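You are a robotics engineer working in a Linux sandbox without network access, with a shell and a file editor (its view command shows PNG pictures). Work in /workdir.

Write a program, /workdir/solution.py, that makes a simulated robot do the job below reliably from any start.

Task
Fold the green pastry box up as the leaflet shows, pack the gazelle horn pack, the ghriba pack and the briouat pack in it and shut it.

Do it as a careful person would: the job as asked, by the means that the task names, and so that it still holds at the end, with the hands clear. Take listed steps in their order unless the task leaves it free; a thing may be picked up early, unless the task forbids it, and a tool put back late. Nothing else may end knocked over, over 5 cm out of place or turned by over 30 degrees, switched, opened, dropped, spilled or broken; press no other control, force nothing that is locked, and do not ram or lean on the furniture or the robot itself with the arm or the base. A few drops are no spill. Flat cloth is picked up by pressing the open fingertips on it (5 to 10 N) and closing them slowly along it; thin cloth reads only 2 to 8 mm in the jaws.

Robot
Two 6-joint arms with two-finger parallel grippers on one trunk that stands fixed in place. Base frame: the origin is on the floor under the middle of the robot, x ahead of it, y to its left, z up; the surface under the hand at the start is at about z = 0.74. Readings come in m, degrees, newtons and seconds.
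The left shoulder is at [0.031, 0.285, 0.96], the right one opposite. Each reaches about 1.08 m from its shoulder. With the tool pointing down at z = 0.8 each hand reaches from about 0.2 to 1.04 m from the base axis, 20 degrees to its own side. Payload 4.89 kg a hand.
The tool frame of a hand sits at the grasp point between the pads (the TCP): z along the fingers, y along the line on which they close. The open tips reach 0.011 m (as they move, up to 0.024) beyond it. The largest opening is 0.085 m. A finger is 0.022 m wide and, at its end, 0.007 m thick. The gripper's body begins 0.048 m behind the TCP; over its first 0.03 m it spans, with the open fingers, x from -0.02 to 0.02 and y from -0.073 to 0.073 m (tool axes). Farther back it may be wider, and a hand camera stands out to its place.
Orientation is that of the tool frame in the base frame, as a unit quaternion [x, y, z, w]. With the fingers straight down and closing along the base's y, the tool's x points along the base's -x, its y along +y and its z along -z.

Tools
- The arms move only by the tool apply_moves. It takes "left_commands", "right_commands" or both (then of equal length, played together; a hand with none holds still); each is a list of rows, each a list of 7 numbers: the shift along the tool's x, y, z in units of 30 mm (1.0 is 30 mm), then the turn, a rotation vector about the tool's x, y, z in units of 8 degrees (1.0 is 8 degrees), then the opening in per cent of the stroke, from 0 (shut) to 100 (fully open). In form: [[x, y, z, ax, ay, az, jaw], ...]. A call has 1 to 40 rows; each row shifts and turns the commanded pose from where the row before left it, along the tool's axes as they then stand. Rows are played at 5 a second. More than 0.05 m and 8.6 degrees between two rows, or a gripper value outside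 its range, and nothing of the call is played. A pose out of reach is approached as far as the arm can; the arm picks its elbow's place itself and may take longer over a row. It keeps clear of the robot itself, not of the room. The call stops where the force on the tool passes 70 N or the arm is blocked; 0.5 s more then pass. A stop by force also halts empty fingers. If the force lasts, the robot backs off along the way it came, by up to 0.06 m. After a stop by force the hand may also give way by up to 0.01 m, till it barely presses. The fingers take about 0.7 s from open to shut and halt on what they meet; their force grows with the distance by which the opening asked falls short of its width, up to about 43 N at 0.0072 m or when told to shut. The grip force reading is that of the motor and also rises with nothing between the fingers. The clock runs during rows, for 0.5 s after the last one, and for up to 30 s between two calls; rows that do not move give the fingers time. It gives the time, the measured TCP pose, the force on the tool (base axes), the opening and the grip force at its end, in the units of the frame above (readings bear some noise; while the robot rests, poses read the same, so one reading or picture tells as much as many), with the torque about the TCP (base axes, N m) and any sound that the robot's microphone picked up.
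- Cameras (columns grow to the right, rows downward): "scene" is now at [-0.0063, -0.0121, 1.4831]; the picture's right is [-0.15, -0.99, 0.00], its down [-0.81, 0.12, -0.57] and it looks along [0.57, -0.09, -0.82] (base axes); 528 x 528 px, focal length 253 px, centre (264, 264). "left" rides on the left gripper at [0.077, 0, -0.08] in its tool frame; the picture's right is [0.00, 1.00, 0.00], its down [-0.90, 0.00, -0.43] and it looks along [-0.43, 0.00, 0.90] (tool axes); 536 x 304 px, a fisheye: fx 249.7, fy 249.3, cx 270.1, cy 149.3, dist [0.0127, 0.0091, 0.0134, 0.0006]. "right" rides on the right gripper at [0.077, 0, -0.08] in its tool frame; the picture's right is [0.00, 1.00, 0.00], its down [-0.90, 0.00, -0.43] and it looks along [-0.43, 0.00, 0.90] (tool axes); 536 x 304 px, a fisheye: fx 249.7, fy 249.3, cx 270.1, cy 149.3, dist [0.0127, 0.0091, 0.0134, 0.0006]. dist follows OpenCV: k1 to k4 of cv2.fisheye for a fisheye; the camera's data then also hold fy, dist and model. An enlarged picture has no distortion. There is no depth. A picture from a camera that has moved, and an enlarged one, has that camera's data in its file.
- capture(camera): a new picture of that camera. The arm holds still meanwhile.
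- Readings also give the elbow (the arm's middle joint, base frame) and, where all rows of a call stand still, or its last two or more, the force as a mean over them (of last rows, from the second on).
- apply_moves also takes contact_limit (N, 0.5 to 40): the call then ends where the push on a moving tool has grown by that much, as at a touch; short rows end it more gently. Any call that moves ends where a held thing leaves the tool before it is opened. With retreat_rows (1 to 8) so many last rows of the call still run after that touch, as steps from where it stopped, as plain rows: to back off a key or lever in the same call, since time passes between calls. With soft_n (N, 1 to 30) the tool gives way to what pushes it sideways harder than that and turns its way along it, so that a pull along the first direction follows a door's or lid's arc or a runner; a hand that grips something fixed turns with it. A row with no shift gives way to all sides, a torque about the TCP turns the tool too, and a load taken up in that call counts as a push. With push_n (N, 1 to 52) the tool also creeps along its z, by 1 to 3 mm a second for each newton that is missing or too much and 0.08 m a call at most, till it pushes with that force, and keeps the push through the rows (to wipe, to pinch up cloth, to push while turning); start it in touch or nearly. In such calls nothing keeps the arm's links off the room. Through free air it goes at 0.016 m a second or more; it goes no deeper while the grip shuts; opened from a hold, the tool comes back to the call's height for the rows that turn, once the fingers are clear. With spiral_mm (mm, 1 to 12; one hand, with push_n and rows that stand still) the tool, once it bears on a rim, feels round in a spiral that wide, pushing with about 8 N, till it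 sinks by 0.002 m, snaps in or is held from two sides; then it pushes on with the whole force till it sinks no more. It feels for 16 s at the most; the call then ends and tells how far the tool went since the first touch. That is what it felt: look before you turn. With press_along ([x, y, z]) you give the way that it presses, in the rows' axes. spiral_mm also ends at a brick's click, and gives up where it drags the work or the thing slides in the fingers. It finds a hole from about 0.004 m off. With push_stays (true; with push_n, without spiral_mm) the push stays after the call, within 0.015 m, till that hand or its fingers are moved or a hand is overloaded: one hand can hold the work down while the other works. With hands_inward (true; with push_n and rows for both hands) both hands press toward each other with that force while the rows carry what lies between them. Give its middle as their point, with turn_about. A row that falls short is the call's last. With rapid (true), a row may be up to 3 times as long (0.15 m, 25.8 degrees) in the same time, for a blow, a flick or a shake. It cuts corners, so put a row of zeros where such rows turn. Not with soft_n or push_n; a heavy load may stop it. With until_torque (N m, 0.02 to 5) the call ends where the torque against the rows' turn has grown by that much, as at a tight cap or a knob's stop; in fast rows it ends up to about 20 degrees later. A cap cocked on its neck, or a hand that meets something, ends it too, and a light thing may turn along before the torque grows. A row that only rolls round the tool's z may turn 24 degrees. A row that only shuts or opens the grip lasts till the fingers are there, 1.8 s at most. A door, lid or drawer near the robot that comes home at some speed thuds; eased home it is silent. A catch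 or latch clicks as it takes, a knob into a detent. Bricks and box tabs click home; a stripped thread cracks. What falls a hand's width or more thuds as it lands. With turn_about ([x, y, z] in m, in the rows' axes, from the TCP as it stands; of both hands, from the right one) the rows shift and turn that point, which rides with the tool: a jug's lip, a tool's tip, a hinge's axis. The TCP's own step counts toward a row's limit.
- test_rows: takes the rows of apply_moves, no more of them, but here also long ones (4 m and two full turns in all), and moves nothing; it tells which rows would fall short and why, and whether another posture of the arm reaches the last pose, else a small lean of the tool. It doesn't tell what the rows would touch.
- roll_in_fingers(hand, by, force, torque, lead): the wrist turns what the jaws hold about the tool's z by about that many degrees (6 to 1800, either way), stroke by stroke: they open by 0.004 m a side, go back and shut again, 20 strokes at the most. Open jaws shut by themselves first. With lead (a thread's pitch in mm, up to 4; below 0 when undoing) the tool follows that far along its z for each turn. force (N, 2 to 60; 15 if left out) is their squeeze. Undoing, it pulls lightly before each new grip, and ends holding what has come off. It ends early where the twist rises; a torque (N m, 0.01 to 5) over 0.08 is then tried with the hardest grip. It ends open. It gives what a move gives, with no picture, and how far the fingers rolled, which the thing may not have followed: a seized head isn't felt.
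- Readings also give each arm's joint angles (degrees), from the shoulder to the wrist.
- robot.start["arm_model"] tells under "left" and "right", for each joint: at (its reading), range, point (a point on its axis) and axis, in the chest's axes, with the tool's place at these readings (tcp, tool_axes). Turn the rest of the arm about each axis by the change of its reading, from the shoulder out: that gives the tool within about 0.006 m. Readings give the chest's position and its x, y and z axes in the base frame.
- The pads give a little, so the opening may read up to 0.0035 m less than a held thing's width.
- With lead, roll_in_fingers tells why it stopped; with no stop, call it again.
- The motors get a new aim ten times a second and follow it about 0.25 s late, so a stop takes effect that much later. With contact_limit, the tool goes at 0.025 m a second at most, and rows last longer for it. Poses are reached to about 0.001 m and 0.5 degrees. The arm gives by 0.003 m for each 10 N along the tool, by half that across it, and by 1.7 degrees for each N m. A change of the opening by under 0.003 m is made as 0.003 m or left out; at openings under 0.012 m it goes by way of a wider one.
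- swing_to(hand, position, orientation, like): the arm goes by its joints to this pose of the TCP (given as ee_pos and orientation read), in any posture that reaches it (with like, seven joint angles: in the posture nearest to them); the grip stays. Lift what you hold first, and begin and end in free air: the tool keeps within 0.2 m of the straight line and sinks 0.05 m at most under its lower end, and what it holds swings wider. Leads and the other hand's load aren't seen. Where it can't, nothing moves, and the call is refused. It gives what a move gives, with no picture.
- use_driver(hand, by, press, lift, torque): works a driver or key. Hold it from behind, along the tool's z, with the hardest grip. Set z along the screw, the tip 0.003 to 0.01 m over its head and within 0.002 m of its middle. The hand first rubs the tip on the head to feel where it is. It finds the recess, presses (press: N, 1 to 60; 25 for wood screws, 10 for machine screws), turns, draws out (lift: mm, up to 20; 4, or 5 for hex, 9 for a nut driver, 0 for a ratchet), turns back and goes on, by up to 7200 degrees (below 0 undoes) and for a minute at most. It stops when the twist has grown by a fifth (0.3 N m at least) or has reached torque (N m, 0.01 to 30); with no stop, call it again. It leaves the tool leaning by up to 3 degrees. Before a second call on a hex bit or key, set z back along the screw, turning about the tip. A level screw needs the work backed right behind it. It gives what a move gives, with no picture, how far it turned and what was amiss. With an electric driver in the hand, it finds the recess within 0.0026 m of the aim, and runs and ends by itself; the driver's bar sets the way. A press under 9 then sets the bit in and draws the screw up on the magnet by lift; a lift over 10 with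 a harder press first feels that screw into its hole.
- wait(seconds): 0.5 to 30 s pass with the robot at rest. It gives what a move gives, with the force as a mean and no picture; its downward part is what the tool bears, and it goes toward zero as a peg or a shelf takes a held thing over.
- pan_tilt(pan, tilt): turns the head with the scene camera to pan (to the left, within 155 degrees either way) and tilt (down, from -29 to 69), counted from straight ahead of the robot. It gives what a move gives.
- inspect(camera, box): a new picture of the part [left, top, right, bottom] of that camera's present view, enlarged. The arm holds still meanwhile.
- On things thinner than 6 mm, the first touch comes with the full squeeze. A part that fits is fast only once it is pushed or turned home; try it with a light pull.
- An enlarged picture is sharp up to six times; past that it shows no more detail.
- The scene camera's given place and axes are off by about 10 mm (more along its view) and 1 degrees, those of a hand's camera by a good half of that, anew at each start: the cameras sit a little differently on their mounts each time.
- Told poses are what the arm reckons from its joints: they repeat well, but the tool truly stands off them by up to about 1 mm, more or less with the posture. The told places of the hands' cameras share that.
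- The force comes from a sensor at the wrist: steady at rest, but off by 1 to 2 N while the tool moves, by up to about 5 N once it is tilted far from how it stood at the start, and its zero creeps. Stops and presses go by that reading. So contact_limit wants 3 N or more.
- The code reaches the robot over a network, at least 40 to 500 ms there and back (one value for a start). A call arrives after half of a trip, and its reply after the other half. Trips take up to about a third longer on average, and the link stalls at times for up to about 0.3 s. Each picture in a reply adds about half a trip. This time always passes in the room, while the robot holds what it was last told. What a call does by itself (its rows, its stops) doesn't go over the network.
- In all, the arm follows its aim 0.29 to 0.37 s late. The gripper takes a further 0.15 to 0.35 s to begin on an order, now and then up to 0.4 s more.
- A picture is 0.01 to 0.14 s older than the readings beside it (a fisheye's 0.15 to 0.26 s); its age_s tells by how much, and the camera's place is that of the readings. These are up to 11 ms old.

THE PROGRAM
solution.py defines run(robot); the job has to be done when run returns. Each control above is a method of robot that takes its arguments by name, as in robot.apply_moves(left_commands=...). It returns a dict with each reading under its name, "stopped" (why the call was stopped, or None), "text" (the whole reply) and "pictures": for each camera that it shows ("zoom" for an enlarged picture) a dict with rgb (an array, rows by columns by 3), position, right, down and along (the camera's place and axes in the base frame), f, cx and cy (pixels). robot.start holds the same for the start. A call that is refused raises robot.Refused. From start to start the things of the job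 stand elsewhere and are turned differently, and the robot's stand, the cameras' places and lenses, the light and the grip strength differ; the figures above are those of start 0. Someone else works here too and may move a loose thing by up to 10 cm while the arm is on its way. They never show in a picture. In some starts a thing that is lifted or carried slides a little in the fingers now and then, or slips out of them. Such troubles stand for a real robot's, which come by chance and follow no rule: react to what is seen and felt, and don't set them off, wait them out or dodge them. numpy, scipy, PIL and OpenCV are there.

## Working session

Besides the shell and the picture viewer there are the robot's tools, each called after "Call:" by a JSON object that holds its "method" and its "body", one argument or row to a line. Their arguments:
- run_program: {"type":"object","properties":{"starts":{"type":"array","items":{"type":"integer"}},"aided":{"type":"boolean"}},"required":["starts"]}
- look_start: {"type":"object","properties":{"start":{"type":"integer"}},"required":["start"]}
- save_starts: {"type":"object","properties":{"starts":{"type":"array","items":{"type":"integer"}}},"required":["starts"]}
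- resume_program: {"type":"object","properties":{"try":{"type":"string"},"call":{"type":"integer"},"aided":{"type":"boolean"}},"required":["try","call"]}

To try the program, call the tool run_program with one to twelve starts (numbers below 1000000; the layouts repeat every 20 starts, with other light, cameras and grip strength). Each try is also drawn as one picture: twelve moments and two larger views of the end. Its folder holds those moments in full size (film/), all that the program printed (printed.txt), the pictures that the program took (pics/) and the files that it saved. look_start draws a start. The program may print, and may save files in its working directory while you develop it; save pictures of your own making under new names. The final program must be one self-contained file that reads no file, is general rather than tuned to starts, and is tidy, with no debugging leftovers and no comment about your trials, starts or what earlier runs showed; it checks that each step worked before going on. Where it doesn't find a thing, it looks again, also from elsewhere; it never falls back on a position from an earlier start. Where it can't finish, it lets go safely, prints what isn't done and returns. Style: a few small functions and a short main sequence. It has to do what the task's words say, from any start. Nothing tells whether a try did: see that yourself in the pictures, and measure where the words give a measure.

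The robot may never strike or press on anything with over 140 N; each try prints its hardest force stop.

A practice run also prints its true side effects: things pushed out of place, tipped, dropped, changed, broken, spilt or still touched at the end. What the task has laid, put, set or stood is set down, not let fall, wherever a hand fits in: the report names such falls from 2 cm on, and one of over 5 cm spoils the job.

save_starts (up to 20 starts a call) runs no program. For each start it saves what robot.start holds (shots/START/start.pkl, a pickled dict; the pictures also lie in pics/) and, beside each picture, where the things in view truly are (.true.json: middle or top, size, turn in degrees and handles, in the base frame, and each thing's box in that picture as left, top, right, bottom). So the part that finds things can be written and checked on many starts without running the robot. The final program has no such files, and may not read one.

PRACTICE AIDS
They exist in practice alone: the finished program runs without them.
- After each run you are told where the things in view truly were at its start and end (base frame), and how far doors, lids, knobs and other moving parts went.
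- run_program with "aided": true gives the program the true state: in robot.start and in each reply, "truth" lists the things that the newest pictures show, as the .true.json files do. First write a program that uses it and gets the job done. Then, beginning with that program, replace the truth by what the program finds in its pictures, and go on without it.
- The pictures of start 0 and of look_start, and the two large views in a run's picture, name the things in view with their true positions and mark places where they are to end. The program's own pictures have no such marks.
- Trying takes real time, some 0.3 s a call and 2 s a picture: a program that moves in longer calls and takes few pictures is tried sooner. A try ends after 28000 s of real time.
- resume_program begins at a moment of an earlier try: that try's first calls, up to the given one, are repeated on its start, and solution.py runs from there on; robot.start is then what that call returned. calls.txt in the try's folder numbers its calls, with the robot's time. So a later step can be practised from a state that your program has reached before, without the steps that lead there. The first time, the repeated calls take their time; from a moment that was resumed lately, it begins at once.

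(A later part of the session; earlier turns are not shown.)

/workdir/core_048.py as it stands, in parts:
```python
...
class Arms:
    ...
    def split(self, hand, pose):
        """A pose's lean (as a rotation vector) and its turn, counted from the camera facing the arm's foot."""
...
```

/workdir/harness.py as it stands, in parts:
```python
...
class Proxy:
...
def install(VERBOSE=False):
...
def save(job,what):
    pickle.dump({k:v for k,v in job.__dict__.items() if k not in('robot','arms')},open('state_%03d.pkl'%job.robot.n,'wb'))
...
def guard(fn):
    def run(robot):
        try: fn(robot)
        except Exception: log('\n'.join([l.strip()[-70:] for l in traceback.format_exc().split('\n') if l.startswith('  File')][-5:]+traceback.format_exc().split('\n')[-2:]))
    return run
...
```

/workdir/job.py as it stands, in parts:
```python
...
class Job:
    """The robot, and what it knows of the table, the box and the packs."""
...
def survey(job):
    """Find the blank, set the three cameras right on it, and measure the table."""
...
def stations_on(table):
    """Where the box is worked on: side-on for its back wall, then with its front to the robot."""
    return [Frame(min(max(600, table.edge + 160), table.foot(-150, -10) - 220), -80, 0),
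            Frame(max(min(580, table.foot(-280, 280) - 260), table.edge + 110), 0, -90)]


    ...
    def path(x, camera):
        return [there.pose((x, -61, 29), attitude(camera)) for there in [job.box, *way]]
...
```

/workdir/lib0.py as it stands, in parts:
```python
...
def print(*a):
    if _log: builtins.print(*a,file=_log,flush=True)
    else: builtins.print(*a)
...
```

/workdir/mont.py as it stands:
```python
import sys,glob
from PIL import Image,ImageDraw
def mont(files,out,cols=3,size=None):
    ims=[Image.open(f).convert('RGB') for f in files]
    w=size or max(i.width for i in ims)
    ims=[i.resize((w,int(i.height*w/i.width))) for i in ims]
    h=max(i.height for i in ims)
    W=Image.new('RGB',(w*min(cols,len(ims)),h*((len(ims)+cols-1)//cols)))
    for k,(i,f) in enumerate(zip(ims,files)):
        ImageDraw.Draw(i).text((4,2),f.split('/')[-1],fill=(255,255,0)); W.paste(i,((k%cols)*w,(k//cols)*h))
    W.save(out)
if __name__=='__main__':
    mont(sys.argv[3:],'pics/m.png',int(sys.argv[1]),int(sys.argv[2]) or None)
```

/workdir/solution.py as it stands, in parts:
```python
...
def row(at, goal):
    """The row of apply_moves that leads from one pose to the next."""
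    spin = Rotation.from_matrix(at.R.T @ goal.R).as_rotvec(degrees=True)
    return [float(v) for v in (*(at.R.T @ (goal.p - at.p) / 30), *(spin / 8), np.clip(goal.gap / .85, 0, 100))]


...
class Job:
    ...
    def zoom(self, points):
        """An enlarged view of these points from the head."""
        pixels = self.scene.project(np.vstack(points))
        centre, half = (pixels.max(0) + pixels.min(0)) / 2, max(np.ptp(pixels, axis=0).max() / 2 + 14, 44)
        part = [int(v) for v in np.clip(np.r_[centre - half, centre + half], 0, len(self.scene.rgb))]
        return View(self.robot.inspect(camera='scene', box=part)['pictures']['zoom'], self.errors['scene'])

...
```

Call:
{"method": "run_program", "body": {
  "starts": [52,53,54,55,56,57,58,59,69,70,79,90]
}}

```text
start 52: the program ran to its end; ended at 1063 s after 444 calls; force stops 0; side effects: none; picture: runs/066_start52/film.png
truly, at the start (base frame, m): green pastry box middle [0.541, 0.121, 0.741], turned 84.0 degrees; gazelle horn pack middle [0.412, -0.248, 0.749], turned 30.0 degrees; green pastry box inside top [0.537, 0.121, 0.743], turned 84.0 degrees; ghriba pack middle [0.509, 0.47, 0.749], turned 70.0 degrees; briouat pack middle [0.602, -0.16, 0.749], turned 129.0 degrees; green pastry box right inner wall middle [0.559, 0.304, 0.741], turned to 0.0 degrees (shut 90.0, open 0.0); green pastry box right front ear middle [0.636, 0.233, 0.741], turned to -0.0 degrees (shut 90.0, open 0.0); green pastry box right wall top middle [0.556, 0.275, 0.741], turned to 0.0 degrees (shut 90.0, open 0.0); green pastry box left inner wall middle [0.522, -0.062, 0.741], turned to 0.0 degrees (shut 90.0, open 0.0); green pastry box left wall top middle [0.525, -0.033, 0.741], turned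 to 0.0 degrees (shut 90.0, open 0.0); green pastry box right outer wall middle [0.553, 0.245, 0.741], turned to -0.0 degrees (shut 90.0, open 0.0); green pastry box left front ear middle [0.612, -0.008, 0.741], turned to -0.0 degrees (shut 90.0, open 0.0); green pastry box left outer wall middle [0.528, -0.004, 0.741], turned to -0.0 degrees (shut 90.0, open 0.0); green pastry box right back ear middle [0.469, 0.249, 0.741], turned to 0.0 degrees (shut 90.0, open 0.0); green pastry box left back ear middle [0.445, 0.009, 0.741], turned to 0.0 degrees (shut 90.0, open 0.0); green pastry box front wall middle [0.625, 0.112, 0.741], turned to 0.0 degrees (shut 90.0, open 0.0)
truly, at the end (base frame, m): green pastry box middle [0.552, 0.002, 0.741], turned -90.0 degrees; ghriba pack middle [0.553, 0.061, 0.752], turned 91.0 degrees; green pastry box left wall top middle [0.551, 0.097, 0.794], turned to 93.5 degrees (shut 90.0, open 0.0)
truly, parts that move: green pastry box right inner wall turns from 90 (shut) to 0 (open) degrees: 0 at the start, 0 to 106.4 on the way, 85.6 at the end; green pastry box right front ear turns from 90 (shut) to 0 (open) degrees: -0 at the start, -27.9 to 147.1 on the way, 89.5 at the end; green pastry box right wall top turns from 90 (shut) to 0 (open) degrees: 0 at the start, -0.5 to 98.7 on the way, 93.6 at the end; green pastry box left inner wall turns from 90 (shut) to 0 (open) degrees: 0 at the start, 0 to 108 on the way, 85.7 at the end; green pastry box left wall top turns from 90 (shut) to 0 (open) degrees: 0 at the start, -1.3 to 98.3 on the way, 93.5 at the end; green pastry box right outer wall turns from 90 (shut) to 0 (open) degrees: -0 at the start, -0 to 90.4 on the way, 89.5 at the end; green pastry box left front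 ear turns from 90 (shut) to 0 (open) degrees: -0 at the start, -27.9 to 146.5 on the way, 89.5 at the end; green pastry box left outer wall turns from 90 (shut) to 0 (open) degrees: -0 at the start, -0.1 to 90.2 on the way, 89.5 at the end
The box is folded, packed and shut.

start 53: the program ran to its end; ended at 1062 s after 443 calls; force stops 0; side effects: none; picture: runs/066_start53/film.png
truly, at the start (base frame, m): green pastry box middle [0.507, -0.073, 0.741], turned -70.0 degrees; gazelle horn pack middle [0.467, -0.406, 0.749], turned 89.0 degrees; green pastry box inside top [0.511, -0.072, 0.743], turned -70.0 degrees; ghriba pack middle [0.648, 0.233, 0.749], turned -16.0 degrees; briouat pack middle [0.699, -0.435, 0.749], turned -89.0 degrees; green pastry box left lid wing middle [0.631, 0.085, 0.741], turned to 0.0 degrees (shut 90.0, open 0.0); green pastry box left back ear middle [0.545, 0.069, 0.741], turned to 0.0 degrees (shut 90.0, open 0.0); green pastry box left wall top middle [0.454, 0.072, 0.741], turned to 0.0 degrees (shut 90.0, open 0.0); green pastry box left inner wall middle [0.444, 0.1, 0.741], turned to 0.0 degrees (shut 90.0, open 0.0); green pastry box left outer wall middle [0.464, 0.044, 0.741], turned to -0.0 degrees (shut 90.0, open 0.0); green pastry box lid middle [0.666, -0.015, 0.741], turned to -0.0 degrees (shut 90.0, open 0.0); green pastry box back wall middle [0.587, -0.044, 0.741], turned to -0.0 degrees (shut 90.0, open 0.0); green pastry box tuck flap middle [0.742, 0.012, 0.741], turned to -0.0 degrees (shut 90.0, open 0.0); green pastry box right inner wall middle [0.57, -0.246, 0.741], turned to 0.0 degrees (shut 90.0, open 0.0); green pastry box left front ear middle [0.386, 0.012,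 0.741], turned to -0.0 degrees (shut 90.0, open 0.0); green pastry box right wall top middle [0.56, -0.219, 0.741], turned to 0.0 degrees (shut 90.0, open 0.0)
truly, at the end (base frame, m): green pastry box middle [0.582, 0.001, 0.741], turned -88.0 degrees; ghriba pack middle [0.58, 0.055, 0.752], turned 92.0 degrees
truly, parts that move: green pastry box left lid wing turns from 90 (shut) to 0 (open) degrees: 0 at the start, 0 to 153 on the way, 91.5 at the end; green pastry box left back ear turns from 90 (shut) to 0 (open) degrees: 0 at the start, -24.5 to 147.4 on the way, 89.5 at the end; green pastry box left wall top turns from 90 (shut) to 0 (open) degrees: 0 at the start, -1.3 to 99.3 on the way, 92.6 at the end; green pastry box left inner wall turns from 90 (shut) to 0 (open) degrees: 0 at the start, 0 to 109.5 on the way, 86.6 at the end; green pastry box left outer wall turns from 90 (shut) to 0 (open) degrees: -0 at the start, -0.1 to 90.4 on the way, 89.5 at the end; green pastry box lid turns from 90 (shut) to 0 (open) degrees: -0 at the start, -0.6 to 91.1 on the way, 91 at the end; green pastry box back wall turns from 90 (shut) to 0 (open) degrees: -0 at the start, -0 to 146.3 on the way, 91.2 at the end; green pastry box tuck flap turns from 90 (shut) to 0 (open) degrees: -0 at the start, -0 to 105.4 on the way, 88.5 at the end
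moving a pack aside: stopped in row 9 (left hand): the held thing left the tool; the commanded pose is now the measured one
The box is folded, packed and shut.

start 54: the program ran to its end; ended at 1107 s after 467 calls; force stops 0; side effects: none; picture: runs/066_start54/film.png
truly, at the start (base frame, m): green pastry box middle [0.564, -0.066, 0.741], turned -82.0 degrees; gazelle horn pack middle [0.638, -0.323, 0.749], turned -79.0 degrees; green pastry box inside top [0.568, -0.065, 0.743], turned -82.0 degrees; ghriba pack middle [0.762, 0.243, 0.749], turned 23.0 degrees; briouat pack middle [0.681, -0.421, 0.749], turned -130.0 degrees; green pastry box left back ear middle [0.63, 0.065, 0.741], turned to 0.0 degrees (shut 90.0, open 0.0); green pastry box left lid wing middle [0.718, 0.063, 0.741], turned to 0.0 degrees (shut 90.0, open 0.0); green pastry box left inner wall middle [0.538, 0.116, 0.741], turned to 0.0 degrees (shut 90.0, open 0.0); green pastry box left wall top middle [0.542, 0.087, 0.741], turned to 0.0 degrees (shut 90.0, open 0.0); green pastry box left outer wall middle [0.546, 0.058, 0.741], turned to -0.0 degrees (shut 90.0, open 0.0); green pastry box right inner wall middle [0.589, -0.248, 0.741], turned to 0.0 degrees (shut 90.0, open 0.0); green pastry box right wall top middle [0.585, -0.219, 0.741], turned to 0.0 degrees (shut 90.0, open 0.0); green pastry box right front ear middle [0.497, -0.197, 0.741], turned to -0.0 degrees (shut 90.0, open 0.0); green pastry box right outer wall middle [0.581, -0.19, 0.741], turned to -0.0 degrees (shut 90.0, open 0.0); green pastry box lid middle [0.732, -0.042, 0.741], turned to -0.0 degrees (shut 90.0, open 0.0); green pastry box back wall middle [0.649, -0.054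, 0.741], turned to -0.0 degrees (shut 90.0, open 0.0)
truly, at the end (base frame, m): green pastry box middle [0.589, 0.0, 0.741], turned -87.0 degrees; gazelle horn pack middle [0.593, -0.055, 0.752], turned -88.0 degrees; ghriba pack middle [0.586, 0.056, 0.752], turned 94.0 degrees
truly, parts that move: green pastry box left back ear turns from 90 (shut) to 0 (open) degrees: 0 at the start, -26.8 to 149.4 on the way, 89.5 at the end; green pastry box left lid wing turns from 90 (shut) to 0 (open) degrees: 0 at the start, 0 to 152.7 on the way, 91.3 at the end; green pastry box left inner wall turns from 90 (shut) to 0 (open) degrees: 0 at the start, 0 to 108.2 on the way, 86.5 at the end; green pastry box left wall top turns from 90 (shut) to 0 (open) degrees: 0 at the start, -0.9 to 99.2 on the way, 92.7 at the end; green pastry box left outer wall turns from 90 (shut) to 0 (open) degrees: -0 at the start, -0.1 to 90.3 on the way, 89.5 at the end; green pastry box right inner wall turns from 90 (shut) to 0 (open) degrees: 0 at the start, 0 to 108.2 on the way, 86.4 at the end; green pastry box right wall top turns from 90 (shut) to 0 (open) degrees: 0 at the start, -0.5 to 98.6 on the way, 92.9 at the end; green pastry box right front ear turns from 90 (shut) to 0 (open) degrees: -0 at the start, -27.9 to 144.3 on the way, 89.5 at the end
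packing the ghriba pack: stopped in row 8 (left hand): the held thing left the tool; the commanded pose is now the measured one
The box is folded, packed and shut.

start 55: the program ran to its end; ended at 1010 s after 444 calls; force stops 0; side effects: none; picture: runs/066_start55/film.png
truly, at the start (base frame, m): green pastry box middle [0.711, -0.026, 0.741], turned -98.0 degrees; gazelle horn pack middle [0.567, -0.368, 0.749], turned 65.0 degrees; green pastry box inside top [0.715, -0.027, 0.743], turned -98.0 degrees; ghriba pack middle [0.659, 0.276, 0.749], turned -98.0 degrees; briouat pack middle [0.744, -0.318, 0.749], turned 68.0 degrees; green pastry box left front ear middle [0.644, 0.104, 0.741], turned to -0.0 degrees (shut 90.0, open 0.0); green pastry box front wall middle [0.627, -0.015, 0.741], turned to 0.0 degrees (shut 90.0, open 0.0); green pastry box left outer wall middle [0.728, 0.097, 0.741], turned to -0.0 degrees (shut 90.0, open 0.0); green pastry box left wall top middle [0.732, 0.127, 0.741], turned to 0.0 degrees (shut 90.0, open 0.0); green pastry box left inner wall middle [0.735, 0.156, 0.741], turned to 0.0 degrees (shut 90.0, open 0.0); green pastry box right inner wall middle [0.687, -0.209, 0.741], turned to 0.0 degrees (shut 90.0, open 0.0); green pastry box right front ear middle [0.612, -0.135, 0.741], turned to -0.0 degrees (shut 90.0, open 0.0); green pastry box right wall top middle [0.691, -0.18, 0.741], turned to 0.0 degrees (shut 90.0, open 0.0); green pastry box left back ear middle [0.811, 0.082, 0.741], turned to 0.0 degrees (shut 90.0, open 0.0); green pastry box right outer wall middle [0.695, -0.15, 0.741], turned to -0.0 degrees (shut 90.0, open 0.0); green pastry box back wall middle [0.796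, -0.038, 0.741], turned to -0.0 degrees (shut 90.0, open 0.0)
truly, at the end (base frame, m): green pastry box middle [0.609, 0.003, 0.741], turned -89.0 degrees; ghriba pack middle [0.61, 0.061, 0.752], turned -89.0 degrees
truly, parts that move: green pastry box left front ear turns from 90 (shut) to 0 (open) degrees: -0 at the start, -26.7 to 146.4 on the way, 89.5 at the end; green pastry box front wall turns from 90 (shut) to 0 (open) degrees: 0 at the start, 0 to 145.7 on the way, 89.4 at the end; green pastry box left outer wall turns from 90 (shut) to 0 (open) degrees: -0 at the start, -0.1 to 90.5 on the way, 89.5 at the end; green pastry box left wall top turns from 90 (shut) to 0 (open) degrees: 0 at the start, -1 to 99.1 on the way, 92.4 at the end; green pastry box left inner wall turns from 90 (shut) to 0 (open) degrees: 0 at the start, 0 to 110.3 on the way, 86.8 at the end; green pastry box right inner wall turns from 90 (shut) to 0 (open) degrees: 0 at the start, 0 to 109.5 on the way, 87 at the end; green pastry box right front ear turns from 90 (shut) to 0 (open) degrees: -0 at the start, -26.7 to 144.1 on the way, 89.5 at the end; green pastry box right wall top turns from 90 (shut) to 0 (open) degrees: 0 at the start, -0.5 to 93.9 on the way, 92.2 at the end
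The box is folded, packed and shut.

start 56: the program ran to its end; ended at 1015 s after 441 calls; force stops 0; side effects: none; picture: runs/066_start56/film.png
truly, at the start (base frame, m): green pastry box middle [0.576, 0.003, 0.741], turned -132.0 degrees; gazelle horn pack middle [0.538, -0.276, 0.749], turned -67.0 degrees; green pastry box inside top [0.579, 0.001, 0.743], turned -132.0 degrees; ghriba pack middle [0.666, 0.283, 0.749], turned 175.0 degrees; briouat pack middle [0.635, -0.439, 0.749], turned -78.0 degrees; green pastry box left front ear middle [0.596, 0.149, 0.741], turned to -0.0 degrees (shut 90.0, open 0.0); green pastry box front wall middle [0.513, 0.061, 0.741], turned to 0.0 degrees (shut 90.0, open 0.0); green pastry box left outer wall middle [0.661, 0.096, 0.741], turned to -0.0 degrees (shut 90.0, open 0.0); green pastry box left wall top middle [0.681, 0.118, 0.741], turned to 0.0 degrees (shut 90.0, open 0.0); green pastry box left inner wall middle [0.701, 0.139, 0.741], turned to 0.0 degrees (shut 90.0, open 0.0); green pastry box right front ear middle [0.432, -0.029, 0.741], turned to -0.0 degrees (shut 90.0, open 0.0); green pastry box left back ear middle [0.72, 0.036, 0.741], turned to 0.0 degrees (shut 90.0, open 0.0); green pastry box back wall middle [0.639, -0.055, 0.741], turned to -0.0 degrees (shut 90.0, open 0.0); green pastry box right outer wall middle [0.492, -0.089, 0.741], turned to -0.0 degrees (shut 90.0, open 0.0); green pastry box right lid wing middle [0.631, -0.191, 0.741], turned to 0.0 degrees (shut 90.0, open 0.0); green pastry box right wall top middle [0.472, -0.111, 0.741], turned to 0.0 degrees (shut 90.0, open 0.0)
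truly, at the end (base frame, m): green pastry box middle [0.586, -0.001, 0.741], turned -93.0 degrees; ghriba pack middle [0.591, 0.057, 0.752], turned -94.0 degrees
truly, parts that move: green pastry box left front ear turns from 90 (shut) to 0 (open) degrees: -0 at the start, -27.9 to 144.8 on the way, 89.5 at the end; green pastry box front wall turns from 90 (shut) to 0 (open) degrees: 0 at the start, 0 to 146.6 on the way, 89.4 at the end; green pastry box left outer wall turns from 90 (shut) to 0 (open) degrees: -0 at the start, -0.1 to 90.3 on the way, 89.5 at the end; green pastry box left wall top turns from 90 (shut) to 0 (open) degrees: 0 at the start, -1.1 to 98.5 on the way, 92.7 at the end; green pastry box left inner wall turns from 90 (shut) to 0 (open) degrees: 0 at the start, 0 to 109.3 on the way, 86.6 at the end; green pastry box right front ear turns from 90 (shut) to 0 (open) degrees: -0 at the start, -27.9 to 145.2 on the way, 89.5 at the end; green pastry box left back ear turns from 90 (shut) to 0 (open) degrees: 0 at the start, -19.6 to 149.7 on the way, 89.5 at the end; green pastry box back wall turns from 90 (shut) to 0 (open) degrees: -0 at the start, -0 to 144.5 on the way, 91.1 at the end
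The box is folded, packed and shut.

start 57: the program ran to its end; ended at 1020 s after 440 calls; force stops 0; side effects: none; picture: runs/066_start57/film.png
truly, at the start (base frame, m): green pastry box middle [0.667, -0.085, 0.741], turned -64.0 degrees; gazelle horn pack middle [0.653, -0.36, 0.749], turned -85.0 degrees; green pastry box inside top [0.671, -0.083, 0.743], turned -64.0 degrees; ghriba pack middle [0.602, 0.198, 0.749], turned -177.0 degrees; briouat pack middle [0.815, -0.37, 0.749], turned 107.0 degrees; green pastry box left inner wall middle [0.588, 0.081, 0.741], turned to 0.0 degrees (shut 90.0, open 0.0); green pastry box left wall top middle [0.6, 0.055, 0.741], turned to 0.0 degrees (shut 90.0, open 0.0); green pastry box left outer wall middle [0.613, 0.028, 0.741], turned to -0.0 degrees (shut 90.0, open 0.0); green pastry box left front ear middle [0.539, -0.012, 0.741], turned to -0.0 degrees (shut 90.0, open 0.0); green pastry box left back ear middle [0.691, 0.06, 0.741], turned to 0.0 degrees (shut 90.0, open 0.0); green pastry box right front ear middle [0.643, -0.23, 0.741], turned to -0.0 degrees (shut 90.0, open 0.0); green pastry box front wall middle [0.59, -0.122, 0.741], turned to 0.0 degrees (shut 90.0, open 0.0); green pastry box left lid wing middle [0.776, 0.085, 0.741], turned to 0.0 degrees (shut 90.0, open 0.0); green pastry box back wall middle [0.745, -0.048, 0.741], turned to -0.0 degrees (shut 90.0, open 0.0); green pastry box right inner wall middle [0.747, -0.251, 0.741], turned to 0.0 degrees (shut 90.0, open 0.0); green pastry box right wall top middle [0.734, -0.225, 0.741], turned to 0.0 degrees (shut 90.0, open 0.0)
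truly, at the end (base frame, m): green pastry box middle [0.602, -0.002, 0.741], turned -90.0 degrees; ghriba pack middle [0.605, 0.054, 0.752], turned -90.0 degrees
truly, parts that move: green pastry box left inner wall turns from 90 (shut) to 0 (open) degrees: 0 at the start, 0 to 109.3 on the way, 86.8 at the end; green pastry box left wall top turns from 90 (shut) to 0 (open) degrees: 0 at the start, -0.9 to 97.4 on the way, 92.5 at the end; green pastry box left outer wall turns from 90 (shut) to 0 (open) degrees: -0 at the start, -0 to 90.5 on the way, 89.5 at the end; green pastry box left front ear turns from 90 (shut) to 0 (open) degrees: -0 at the start, -27.9 to 146.8 on the way, 89.5 at the end; green pastry box left back ear turns from 90 (shut) to 0 (open) degrees: 0 at the start, -27.7 to 148.8 on the way, 89.5 at the end; green pastry box right front ear turns from 90 (shut) to 0 (open) degrees: -0 at the start, -27.9 to 142.7 on the way, 89.5 at the end; green pastry box front wall turns from 90 (shut) to 0 (open) degrees: 0 at the start, 0 to 146.5 on the way, 89.2 at the end; green pastry box left lid wing turns from 90 (shut) to 0 (open) degrees: 0 at the start, 0 to 152.5 on the way, 91.1 at the end
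packing the gazelle horn pack: the fingers missed the pack
The box is folded, packed and shut.

start 58: the program ran to its end; ended at 731 s after 308 calls; force stops 2, the hardest at 70 N; side effects: none; picture: runs/066_start58/film.png
truly, at the start (base frame, m): green pastry box middle [0.596, -0.073, 0.741], turned -87.0 degrees; gazelle horn pack middle [0.672, -0.34, 0.749], turned -107.0 degrees; green pastry box inside top [0.599, -0.073, 0.743], turned -87.0 degrees; ghriba pack middle [0.608, 0.231, 0.749], turned -75.0 degrees; briouat pack middle [0.824, -0.28, 0.749], turned 44.0 degrees; green pastry box left wall top middle [0.587, 0.081, 0.741], turned to 0.0 degrees (shut 90.0, open 0.0); green pastry box left inner wall middle [0.585, 0.111, 0.741], turned to 0.0 degrees (shut 90.0, open 0.0); green pastry box left outer wall middle [0.588, 0.052, 0.741], turned to -0.0 degrees (shut 90.0, open 0.0); green pastry box left front ear middle [0.505, 0.043, 0.741], turned to -0.0 degrees (shut 90.0, open 0.0); green pastry box right inner wall middle [0.606, -0.257, 0.741], turned to 0.0 degrees (shut 90.0, open 0.0); green pastry box right wall top middle [0.604, -0.228, 0.741], turned to 0.0 degrees (shut 90.0, open 0.0); green pastry box left back ear middle [0.673, 0.052, 0.741], turned to 0.0 degrees (shut 90.0, open 0.0); green pastry box right outer wall middle [0.603, -0.198, 0.741], turned to -0.0 degrees (shut 90.0, open 0.0); green pastry box front wall middle [0.51, -0.078, 0.741], turned to 0.0 degrees (shut 90.0, open 0.0); green pastry box right back ear middle [0.686, -0.189, 0.741], turned to 0.0 degrees (shut 90.0, open 0.0); green pastry box back wall middle [0.681, -0.068, 0.741], turned to -0.0 degrees (shut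 90.0, open 0.0)
truly, at the end (base frame, m): green pastry box middle [0.56, 0.013, 0.741], turned -92.0 degrees; gazelle horn pack middle [0.672, -0.34, 0.749], turned -107.0 degrees; green pastry box inside top [0.564, 0.013, 0.743], turned -92.0 degrees; ghriba pack middle [0.669, 0.358, 0.749], turned -60.0 degrees; briouat pack middle [0.824, -0.28, 0.749], turned 44.0 degrees; green pastry box left inner wall middle [0.566, 0.197, 0.742], turned to 0.3 degrees (shut 90.0, open 0.0); green pastry box left wall top middle [0.565, 0.168, 0.742], turned to -0.3 degrees (shut 90.0, open 0.0); green pastry box right wall top middle [0.556, -0.121, 0.785], turned to 5.0 degrees (shut 90.0, open 0.0); green pastry box right inner wall middle [0.556, -0.108, 0.809], turned to 71.5 degrees (shut 90.0, open 0.0); green pastry box left lid wing middle [0.629, 0.117, 0.853], turned to 0.5 degrees (shut 90.0, open 0.0); green pastry box left front ear middle [0.528, 0.11, 0.768], turned to 86.0 degrees (shut 90.0, open 0.0); green pastry box left outer wall middle [0.564, 0.138, 0.742], turned to 0.2 degrees (shut 90.0, open 0.0)
truly, parts that move: green pastry box left wall top turns from 90 (shut) to 0 (open) degrees: 0 at the start, -1 to 0 on the way, -0.3 at the end; green pastry box left inner wall turns from 90 (shut) to 0 (open) degrees: 0 at the start, 0 to 0.9 on the way, 0.3 at the end; green pastry box left outer wall turns from 90 (shut) to 0 (open) degrees: -0 at the start, -0.1 to 0.9 on the way, 0.2 at the end; green pastry box left front ear turns from 90 (shut) to 0 (open) degrees: -0 at the start, -27.9 to 145.1 on the way, 86 at the end; green pastry box right inner wall turns from 90 (shut) to 0 (open) degrees: 0 at the start, 0 to 120.6 on the way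, 71.5 at the end; green pastry box right wall top turns from 90 (shut) to 0 (open) degrees: 0 at the start, -28.2 to 80.4 on the way, 5 at the end; green pastry box left back ear turns from 90 (shut) to 0 (open) degrees: 0 at the start, -27.8 to 147.9 on the way, 87.9 at the end; green pastry box right outer wall turns from 90 (shut) to 0 (open) degrees: -0 at the start, -0.2 to 91.3 on the way, 42.6 at the end
rolling the right wall over: stopped in row 2 (right hand): the held thing left the tool; the commanded pose is now the measured one
rolling the right wall over: stopped in row 6 (left hand): the force on the tool passed its limit at 70 N (the readings are from after the stop); the commanded pose is now the measured one
rolling the right wall over: stopped in row 6 (left hand): the force on the tool passed its limit at 70 N (the readings are from after the stop); the commanded pose is now the measured one
rolling the right wall over: stopped in row 5 (right hand): the held thing left the tool; the commanded pose is now the measured one
Stopped: rolling the right wall over. Not done: fold sides, fold lid edges, fill, close

start 59: the program ran to its end; ended at 1044 s after 495 calls; force stops 0; side effects: none; picture: runs/066_start59/film.png
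truly, at the start (base frame, m): green pastry box middle [0.538, 0.107, 0.741], turned -59.0 degrees; gazelle horn pack middle [0.451, -0.197, 0.749], turned -158.0 degrees; green pastry box inside top [0.541, 0.109, 0.743], turned -59.0 degrees; ghriba pack middle [0.397, 0.362, 0.749], turned 174.0 degrees; briouat pack middle [0.554, -0.156, 0.749], turned 176.0 degrees; green pastry box left lid wing middle [0.628, 0.287, 0.741], turned to 0.0 degrees (shut 90.0, open 0.0); green pastry box tuck flap middle [0.751, 0.237, 0.741], turned to -0.0 degrees (shut 90.0, open 0.0); green pastry box lid middle [0.682, 0.195, 0.741], turned to -0.0 degrees (shut 90.0, open 0.0); green pastry box left back ear middle [0.547, 0.254, 0.741], turned to 0.0 degrees (shut 90.0, open 0.0); green pastry box right inner wall middle [0.633, -0.05, 0.741], turned to 0.0 degrees (shut 90.0, open 0.0); green pastry box right wall top middle [0.618, -0.025, 0.741], turned to 0.0 degrees (shut 90.0, open 0.0); green pastry box right front ear middle [0.529, -0.04, 0.741], turned to -0.0 degrees (shut 90.0, open 0.0); green pastry box right outer wall middle [0.603, 0.0, 0.741], turned to -0.0 degrees (shut 90.0, open 0.0); green pastry box back wall middle [0.611, 0.152, 0.741], turned to -0.0 degrees (shut 90.0, open 0.0); green pastry box left outer wall middle [0.472, 0.214, 0.741], turned to -0.0 degrees (shut 90.0, open 0.0); green pastry box right back ear middle [0.672, 0.048, 0.741], turned to 0.0 degrees (shut 90.0, open 0.0)
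truly, at the end (base frame, m): green pastry box middle [0.524, 0.002, 0.741], turned -84.0 degrees; gazelle horn pack middle [0.534, -0.057, 0.752], turned -84.0 degrees; ghriba pack middle [0.52, 0.058, 0.752], turned 97.0 degrees; briouat pack middle [0.527, 0.001, 0.752], turned -81.0 degrees; green pastry box left wall top middle [0.514, 0.097, 0.794], turned to 92.6 degrees (shut 90.0, open 0.0); green pastry box right wall top middle [0.533, -0.093, 0.794], turned to 92.5 degrees (shut 90.0, open 0.0)
truly, parts that move: green pastry box left lid wing turns from 90 (shut) to 0 (open) degrees: 0 at the start, 0 to 151.4 on the way, 90.5 at the end; green pastry box tuck flap turns from 90 (shut) to 0 (open) degrees: -0 at the start, -0 to 106.4 on the way, 88.5 at the end; green pastry box lid turns from 90 (shut) to 0 (open) degrees: -0 at the start, -1.4 to 91.1 on the way, 91.1 at the end; green pastry box left back ear turns from 90 (shut) to 0 (open) degrees: 0 at the start, -26.6 to 148.6 on the way, 89.5 at the end; green pastry box right inner wall turns from 90 (shut) to 0 (open) degrees: 0 at the start, 0 to 108.8 on the way, 86.7 at the end; green pastry box right wall top turns from 90 (shut) to 0 (open) degrees: 0 at the start, -0.5 to 98.5 on the way, 92.5 at the end; green pastry box right front ear turns from 90 (shut) to 0 (open) degrees: -0 at the start, -28.6 to 141.1 on the way, 89.5 at the end; green pastry box right outer wall turns from 90 (shut) to 0 (open) degrees: -0 at the start, -0 to 90.3 on the way, 89.5 at the end
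packing the ghriba pack: stopped in row 13 (left hand): the held thing left the tool; the commanded pose is now the measured one
packing the briouat pack: stopped in row 3 (right hand): the held thing left the tool; the commanded pose is now the measured one
The box is folded, packed and shut.

start 69: the program ran to its end; ended at 980 s after 449 calls; force stops 1, the hardest at 70 N; side effects: none; picture: runs/066_start69/film.png
truly, at the start (base frame, m): green pastry box middle [0.458, 0.016, 0.741], turned -60.0 degrees; gazelle horn pack middle [0.669, -0.187, 0.749], turned -135.0 degrees; green pastry box inside top [0.461, 0.018, 0.743], turned -60.0 degrees; ghriba pack middle [0.635, 0.306, 0.749], turned 140.0 degrees; briouat pack middle [0.678, -0.364, 0.749], turned 3.0 degrees; green pastry box left lid wing middle [0.552, 0.194, 0.741], turned to 0.0 degrees (shut 90.0, open 0.0); green pastry box left back ear middle [0.47, 0.162, 0.741], turned to 0.0 degrees (shut 90.0, open 0.0); green pastry box lid middle [0.604, 0.101, 0.741], turned to -0.0 degrees (shut 90.0, open 0.0); green pastry box back wall middle [0.532, 0.059, 0.741], turned to -0.0 degrees (shut 90.0, open 0.0); green pastry box tuck flap middle [0.673, 0.142, 0.741], turned to -0.0 degrees (shut 90.0, open 0.0); green pastry box left outer wall middle [0.395, 0.123, 0.741], turned to -0.0 degrees (shut 90.0, open 0.0); green pastry box left wall top middle [0.38, 0.149, 0.741], turned to 0.0 degrees (shut 90.0, open 0.0); green pastry box left inner wall middle [0.365, 0.175, 0.741], turned to 0.0 degrees (shut 90.0, open 0.0); green pastry box right inner wall middle [0.551, -0.143, 0.741], turned to 0.0 degrees (shut 90.0, open 0.0); green pastry box right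 lid wing middle [0.659, 0.01, 0.741], turned to 0.0 degrees (shut 90.0, open 0.0); green pastry box right wall top middle [0.536, -0.118, 0.741], turned to 0.0 degrees (shut 90.0, open 0.0)
truly, at the end (base frame, m): green pastry box middle [0.546, -0.007, 0.741], turned -88.0 degrees; ghriba pack middle [0.545, 0.052, 0.752], turned 93.0 degrees; green pastry box right wall top middle [0.549, -0.102, 0.794], turned to 93.2 degrees (shut 90.0, open 0.0)
truly, parts that move: green pastry box left lid wing turns from 90 (shut) to 0 (open) degrees: 0 at the start, 0 to 151.3 on the way, 90.4 at the end; green pastry box left back ear turns from 90 (shut) to 0 (open) degrees: 0 at the start, -27.2 to 146.6 on the way, 90 at the end; green pastry box lid turns from 90 (shut) to 0 (open) degrees: -0 at the start, -0.7 to 91 on the way, 91 at the end; green pastry box back wall turns from 90 (shut) to 0 (open) degrees: -0 at the start, -0 to 147.2 on the way, 91.3 at the end; green pastry box tuck flap turns from 90 (shut) to 0 (open) degrees: -0 at the start, -0 to 102 on the way, 88.5 at the end; green pastry box left outer wall turns from 90 (shut) to 0 (open) degrees: -0 at the start, -0.1 to 90.5 on the way, 89.5 at the end; green pastry box left wall top turns from 90 (shut) to 0 (open) degrees: 0 at the start, -1.2 to 98.8 on the way, 86.8 at the end; green pastry box left inner wall turns from 90 (shut) to 0 (open) degrees: 0 at the start, 0 to 109.9 on the way, 92.5 at the end
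The box is folded, packed and shut.

start 70: the program ran to its end; ended at 1045 s after 475 calls; force stops 0; side effects: none; picture: runs/066_start70/film.png
truly, at the start (base frame, m): green pastry box middle [0.641, 0.066, 0.741], turned 144.0 degrees; gazelle horn pack middle [0.627, -0.284, 0.749], turned -138.0 degrees; green pastry box inside top [0.639, 0.063, 0.743], turned 144.0 degrees; ghriba pack middle [0.556, 0.335, 0.749], turned -158.0 degrees; briouat pack middle [0.716, -0.155, 0.749], turned -96.0 degrees; green pastry box tuck flap middle [0.494, -0.136, 0.741], turned to -0.0 degrees (shut 90.0, open 0.0); green pastry box lid middle [0.541, -0.071, 0.741], turned to -0.0 degrees (shut 90.0, open 0.0); green pastry box left lid wing middle [0.627, -0.135, 0.741], turned to 0.0 degrees (shut 90.0, open 0.0); green pastry box right inner wall middle [0.492, 0.174, 0.741], turned to 0.0 degrees (shut 90.0, open 0.0); green pastry box right wall top middle [0.516, 0.157, 0.741], turned to 0.0 degrees (shut 90.0, open 0.0); green pastry box right outer wall middle [0.54, 0.139, 0.741], turned to -0.0 degrees (shut 90.0, open 0.0); green pastry box right front ear middle [0.593, 0.205, 0.741], turned to -0.0 degrees (shut 90.0, open 0.0); green pastry box back wall middle [0.591, -0.003, 0.741], turned to -0.0 degrees (shut 90.0, open 0.0); green pastry box right lid wing middle [0.454, -0.01, 0.741], turned to 0.0 degrees (shut 90.0, open 0.0); green pastry box left back ear middle [0.689, -0.073, 0.741], turned to 0.0 degrees (shut 90.0, open 0.0); green pastry box right back ear middle [0.494, 0.069, 0.741], turned to 0.0 degrees (shut 90.0, open 0.0)
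truly, at the end (base frame, m): green pastry box middle [0.583, -0.003, 0.741], turned -89.0 degrees; ghriba pack middle [0.581, 0.051, 0.752], turned -88.0 degrees
truly, parts that move: green pastry box tuck flap turns from 90 (shut) to 0 (open) degrees: -0 at the start, -0 to 107.4 on the way, 88.5 at the end; green pastry box lid turns from 90 (shut) to 0 (open) degrees: -0 at the start, -1 to 91 on the way, 91 at the end; green pastry box left lid wing turns from 90 (shut) to 0 (open) degrees: 0 at the start, 0 to 151.1 on the way, 90.3 at the end; green pastry box right inner wall turns from 90 (shut) to 0 (open) degrees: 0 at the start, 0 to 108.7 on the way, 85.8 at the end; green pastry box right wall top turns from 90 (shut) to 0 (open) degrees: 0 at the start, -0.5 to 98.2 on the way, 93.4 at the end; green pastry box right outer wall turns from 90 (shut) to 0 (open) degrees: -0 at the start, -0 to 90 on the way, 89.5 at the end; green pastry box right front ear turns from 90 (shut) to 0 (open) degrees: -0 at the start, -27.8 to 144.4 on the way, 89.5 at the end; green pastry box back wall turns from 90 (shut) to 0 (open) degrees: -0 at the start, -0 to 146 on the way, 91.3 at the end
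moving a pack aside: the pack has moved
The box is folded, packed and shut.

start 79: the program ran to its end; ended at 1075 s after 459 calls; force stops 0; side effects: none; picture: runs/066_start79/film.png
truly, at the start (base frame, m): green pastry box middle [0.538, 0.107, 0.741], turned -59.0 degrees; gazelle horn pack middle [0.451, -0.197, 0.749], turned -158.0 degrees; green pastry box inside top [0.541, 0.109, 0.743], turned -59.0 degrees; ghriba pack middle [0.397, 0.362, 0.749], turned 174.0 degrees; briouat pack middle [0.554, -0.156, 0.749], turned 176.0 degrees; green pastry box tuck flap middle [0.751, 0.237, 0.741], turned to -0.0 degrees (shut 90.0, open 0.0); green pastry box left lid wing middle [0.628, 0.287, 0.741], turned to 0.0 degrees (shut 90.0, open 0.0); green pastry box lid middle [0.682, 0.195, 0.741], turned to -0.0 degrees (shut 90.0, open 0.0); green pastry box left back ear middle [0.547, 0.254, 0.741], turned to 0.0 degrees (shut 90.0, open 0.0); green pastry box back wall middle [0.611, 0.152, 0.741], turned to -0.0 degrees (shut 90.0, open 0.0); green pastry box right lid wing middle [0.739, 0.105, 0.741], turned to 0.0 degrees (shut 90.0, open 0.0); leaflet middle [0.881, 0.042, 0.873], turned -98.0 degrees; green pastry box right inner wall middle [0.633, -0.05, 0.741], turned to 0.0 degrees (shut 90.0, open 0.0); green pastry box right front ear middle [0.529, -0.04, 0.741], turned to -0.0 degrees (shut 90.0, open 0.0); green pastry box right wall top middle [0.618, -0.025, 0.741], turned to 0.0 degrees (shut 90.0, open 0.0); green pastry box left outer wall middle [0.472, 0.214, 0.741], turned to -0.0 degrees (shut 90.0, open 0.0)
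truly, at the end (base frame, m): green pastry box middle [0.511, 0.001, 0.741], turned -88.0 degrees; ghriba pack middle [0.511, 0.059, 0.752], turned 92.0 degrees; green pastry box left wall top middle [0.509, 0.096, 0.794], turned to 92.5 degrees (shut 90.0, open 0.0); green pastry box right wall top middle [0.514, -0.094, 0.794], turned to 92.1 degrees (shut 90.0, open 0.0)
truly, parts that move: green pastry box tuck flap turns from 90 (shut) to 0 (open) degrees: -0 at the start, -0 to 104.7 on the way, 88.3 at the end; green pastry box left lid wing turns from 90 (shut) to 0 (open) degrees: 0 at the start, 0 to 148.2 on the way, 88.8 at the end; green pastry box lid turns from 90 (shut) to 0 (open) degrees: -0 at the start, -0.7 to 91.2 on the way, 91.2 at the end; green pastry box left back ear turns from 90 (shut) to 0 (open) degrees: 0 at the start, -21.5 to 147.6 on the way, 89.5 at the end; green pastry box back wall turns from 90 (shut) to 0 (open) degrees: -0 at the start, -0 to 145.2 on the way, 91.1 at the end; green pastry box right lid wing turns from 90 (shut) to 0 (open) degrees: 0 at the start, 0 to 147.6 on the way, 88.8 at the end; green pastry box right inner wall turns from 90 (shut) to 0 (open) degrees: 0 at the start, 0 to 108.9 on the way, 87.1 at the end; green pastry box right front ear turns from 90 (shut) to 0 (open) degrees: -0 at the start, -27.9 to 144.3 on the way, 89.5 at the end
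moving a pack aside: the pack has moved
The box is folded, packed and shut.

start 90: the program ran to its end; ended at 1008 s after 459 calls; force stops 0; side effects: none; picture: runs/066_start90/film.png
truly, at the start (base frame, m): green pastry box middle [0.641, 0.066, 0.741], turned 144.0 degrees; gazelle horn pack middle [0.628, -0.284, 0.749], turned -138.0 degrees; green pastry box inside top [0.639, 0.063, 0.743], turned 144.0 degrees; ghriba pack middle [0.556, 0.335, 0.749], turned -158.0 degrees; briouat pack middle [0.716, -0.154, 0.749], turned -96.0 degrees; green pastry box right front ear middle [0.593, 0.205, 0.741], turned to -0.0 degrees (shut 90.0, open 0.0); green pastry box front wall middle [0.691, 0.135, 0.741], turned to 0.0 degrees (shut 90.0, open 0.0); green pastry box right outer wall middle [0.54, 0.14, 0.741], turned to -0.0 degrees (shut 90.0, open 0.0); green pastry box right wall top middle [0.516, 0.157, 0.741], turned to 0.0 degrees (shut 90.0, open 0.0); green pastry box right inner wall middle [0.492, 0.174, 0.741], turned to 0.0 degrees (shut 90.0, open 0.0); green pastry box left lid wing middle [0.627, -0.135, 0.741], turned to 0.0 degrees (shut 90.0, open 0.0); green pastry box left front ear middle [0.788, 0.064, 0.741], turned to -0.0 degrees (shut 90.0, open 0.0); green pastry box right back ear middle [0.494, 0.069, 0.741], turned to 0.0 degrees (shut 90.0, open 0.0); green pastry box back wall middle [0.591, -0.003, 0.741], turned to -0.0 degrees (shut 90.0, open 0.0); green pastry box left outer wall middle [0.742, -0.007, 0.741], turned to -0.0 degrees (shut 90.0, open 0.0); green pastry box tuck flap middle [0.494, -0.136, 0.741], turned to -0.0 degrees (shut 90.0, open 0.0)
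truly, at the end (base frame, m): green pastry box middle [0.581, 0.001, 0.741], turned -89.0 degrees; ghriba pack middle [0.58, 0.059, 0.752], turned -89.0 degrees
truly, parts that move: green pastry box right front ear turns from 90 (shut) to 0 (open) degrees: -0 at the start, -27.9 to 146.7 on the way, 89.5 at the end; green pastry box front wall turns from 90 (shut) to 0 (open) degrees: 0 at the start, 0 to 146.6 on the way, 89.3 at the end; green pastry box right outer wall turns from 90 (shut) to 0 (open) degrees: -0 at the start, -0 to 90.3 on the way, 89.5 at the end; green pastry box right wall top turns from 90 (shut) to 0 (open) degrees: 0 at the start, -0.5 to 98.7 on the way, 92.9 at the end; green pastry box right inner wall turns from 90 (shut) to 0 (open) degrees: 0 at the start, 0 to 107.6 on the way, 86.3 at the end; green pastry box left lid wing turns from 90 (shut) to 0 (open) degrees: 0 at the start, 0 to 150.7 on the way, 90 at the end; green pastry box left front ear turns from 90 (shut) to 0 (open) degrees: -0 at the start, -27.9 to 146.5 on the way, 89.5 at the end; green pastry box right back ear turns from 90 (shut) to 0 (open) degrees: 0 at the start, -24.1 to 145.6 on the way, 89.5 at the end
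The box is folded, packed and shut.
```

```bash
cd /workdir && cp solution.py sol_066.py; sed -n '205,308p' runs/066_start58/calls.txt | tr '\n' ';' | sed 's/ s / /g;s/apply_moves/m/g'; echo; cat > pm.py <<'E'
import sys,glob
from PIL import Image,ImageDraw
d,a,b=sys.argv[1],int(sys.argv[2]),int(sys.argv[3]); S=int(sys.argv[4]) if len(sys.argv)>4 else 255; C=1280//S
fs=[f for f in sorted(glob.glob('/workdir/runs/%s/pics/*zoom.png'%d)) if a<=int(f.split('/')[-1][:3])<=b]
im=Image.new('RGB',(C*S,(len(fs)+C-1)//C*S))
for i,f in enumerate(fs):
    p=Image.open(f).convert('RGB').resize((S,S),Image.LANCZOS); ImageDraw.Draw(p).text((3,3),f.split('/')[-1][:3],fill=(255,0,0)); im.paste(p,(i%C*S,i//C*S))
im.save('/workdir/pics/m.png'); print([f.split('/')[-1][:3] for f in fs])
E
python3 pm.py 066_start58 220 400
```

```text
205 471.9 m;206 472.0 inspect;207 477.1 m;208 478.0 m;209 478.1 inspect;210 479.2 m;211 482.1 m;212 484.8 m;213 485.6 m;214 494.6 m;215 507.1 wait;216 510.3 m;217 511.3 m;218 517.0 m;219 523.5 m;220 529.2 m;221 531.0 m;222 532.5 m;223 533.4 m;224 539.1 m;225 539.9 m;226 543.4 m;227 546.9 m;228 555.5 wait;229 556.5 m;230 557.8 m;231 559.0 m;232 560.2 m;233 561.6 m;234 562.9 m;235 564.1 m;236 567.8 m;237 568.7 m;238 568.7 inspect;239 574.0 m;240 574.9 m;241 574.9 inspect;242 576.1 m;243 579.0 m;244 582.2 m;245 583.1 m;246 588.5 m;247 601.1 wait;248 604.2 m;249 605.2 m;250 606.1 m;251 607.4 m;252 608.3 m;253 610.4 m;254 611.7 m;255 612.9 m;256 614.2 m;257 615.5 m;258 619.7 m;259 620.6 m;260 620.7 inspect;261 625.9 m;262 626.8 m;263 626.8 inspect;264 628.0 m;265 631.5 m;266 634.8 m;267 635.7 m;268 641.1 m;269 653.7 wait;270 657.0 m;271 658.0 m;272 658.9 m;273 660.2 m;274 661.1 m;275 662.9 m;276 664.6 m;277 665.8 m;278 667.1 m;279 668.4 m;280 672.6 m;281 673.5 m;282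 673.8 inspect;283 678.7 m;284 679.6 m;285 679.7 inspect;286 680.8 m;287 684.3 m;288 687.4 m;289 688.3 m;290 693.7 m;291 706.3 wait;292 708.8 m;293 709.8 m;294 711.3 m;295 713.0 m;296 713.9 m;297 716.0 m;298 716.9 m;299 718.6 m;300 719.4 m;301 720.9 m;302 722.1 m;303 723.5 m;304 724.8 m;305 726.0 m;306 730.3 m;307 731.2 m;308 731.2 inspect;
['228', '231', '240', '243', '275', '278', '299', '302', '322', '325', '350']
```

View /workdir/pics/m.png

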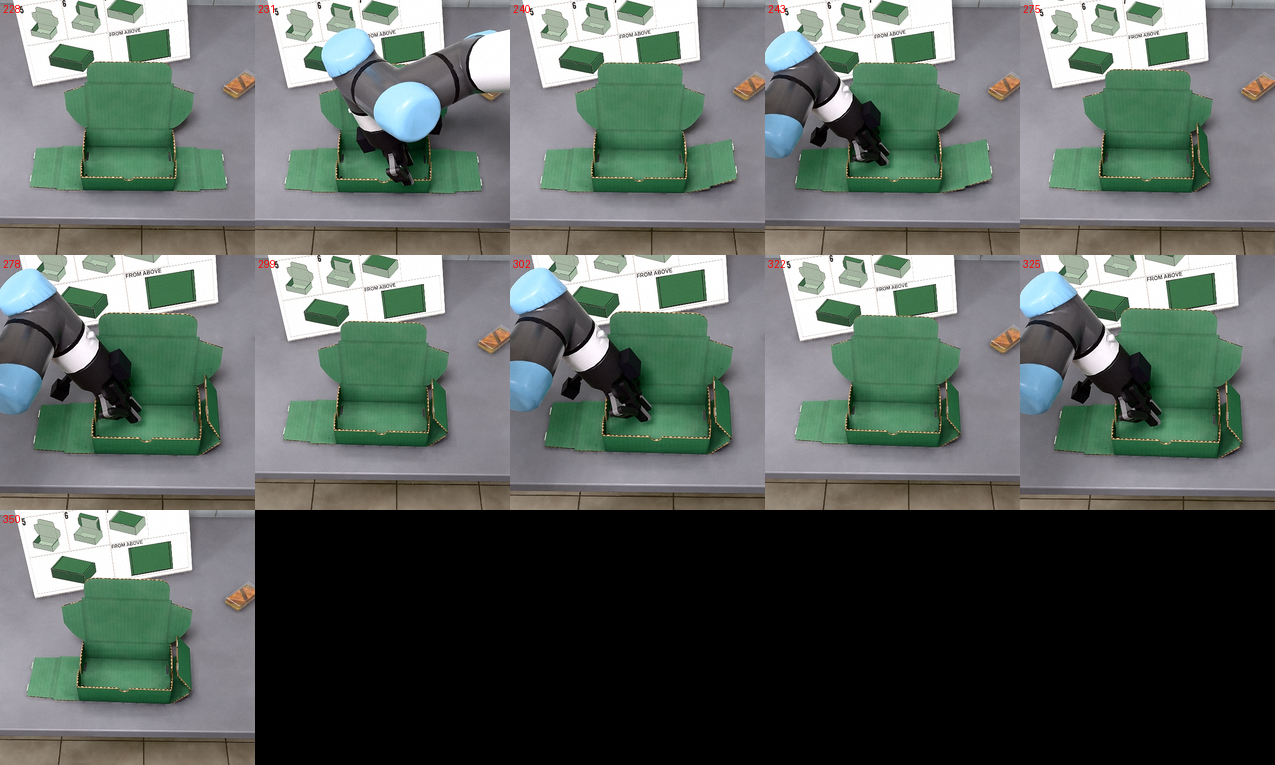

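```bash
cd /workdir && cat > solution.py <<'E'
import sys; sys.path.insert(0,'/workdir'); import harness, job as J
harness.install()
def go(robot):
    job=J.Job(harness.Proxy(robot)); J.survey(job); job.stations=J.stations_on(job.table)[1:]; harness.save(job,'')
run=harness.guard(go)
E
cat dev.py | head -40; cat show.sh
```

```text
import builtins,os,pickle,json,traceback,numpy as np
from PIL import Image
from core import *
np.set_printoptions(suppress=True,precision=1,linewidth=200)
_log=open('log.txt','a') if 'runs' in os.getcwd() else None
def log(*a): builtins.print(*a,file=_log,flush=True)
def proj(pic,P):
    d=P/1000-np.array(pic['position']); x,y,z=d@pic['right'],d@pic['down'],d@pic['along']
    return pic['f']*x/z+pic['cx'],pic['f']*y/z+pic['cy']
def ang(truth):
    o=[]
    for t in truth:
        n=t['name'].replace('green pastry box','').strip()
        if 'now' in t:
            if abs(t['now'])>1.5: o.append('%s=%.0f'%(''.join(w[0] for w in n.split()).upper(),t['now']))
        elif n=='': o.append('!box(%.0f,%.0f,%.0f,%.0f,t%s)'%(*np.array(t['centre'])*1000,t['yaw'],t['tilt']))
    return ' '.join(sorted(o))
def tframe(truth):
    d={t['name'].replace('green pastry box','').strip():t for t in truth}
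    c=np.array(d['']['centre'])*1000; a=d['']['yaw']; num=den=0
    for k,p in (('left inner wall',-158),('right inner wall',158),('left wall top',-151),('right wall top',151),('left outer wall',-98),('right outer wall',98)):
        if k in d:
            v=(np.array(d[k]['pivot'])*1000-c); w=np.hypot(*v[:2])**2
            if w>80**2: num+=w*wrap(bearing(v*np.sign(p))-a); den+=w
    return Frame(c[0],c[1],a+(np.clip(num/den,-.5,.5) if den else 0))
class Dev:
    def __init__(s,arms,scene=None):
        s.a=arms;s.r=arms.robot;s.n=0;s.f=None
        s.pic=scene; Dev.last=s
    def look(s,name=None,at=(0,0,30),size=230):
        if s.pic is None:
            r=s.r.capture(camera='scene'); s.pic=r['pictures']['scene']; s.f=tframe(r['truth'])
        u,v=proj(s.pic,s.f.point(at)); w=size*s.pic['f']/900
        r=s.r.inspect(camera='scene',box=[int(max(0,u-w)),int(max(0,v-w)),int(u+w),int(v+w)])
        s.truth=r.get('truth',[])
        if any(t['name']=='green pastry box' for t in s.truth): s.f=tframe(s.truth)
        if name:
            Image.fromarray(r['pictures']['zoom']['rgb']).save('%02d_%s.png'%(s.n,name)); s.n+=1
        return s.f
    def rep(s,name,hand=None,pic=True,tool=(0,0,0),**kw):
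rm -f /workdir/pics/m.png; d=$(ls -d /workdir/runs/* | tail -1); echo $d; cat $d/log.txt | cut -c1-${W:-220}; tail -5 $d/printed.txt; python3 /workdir/mont.py ${1:-4} ${2:-400} $(ls -tr $d/*.png | grep -v film) 2>/dev/null
```

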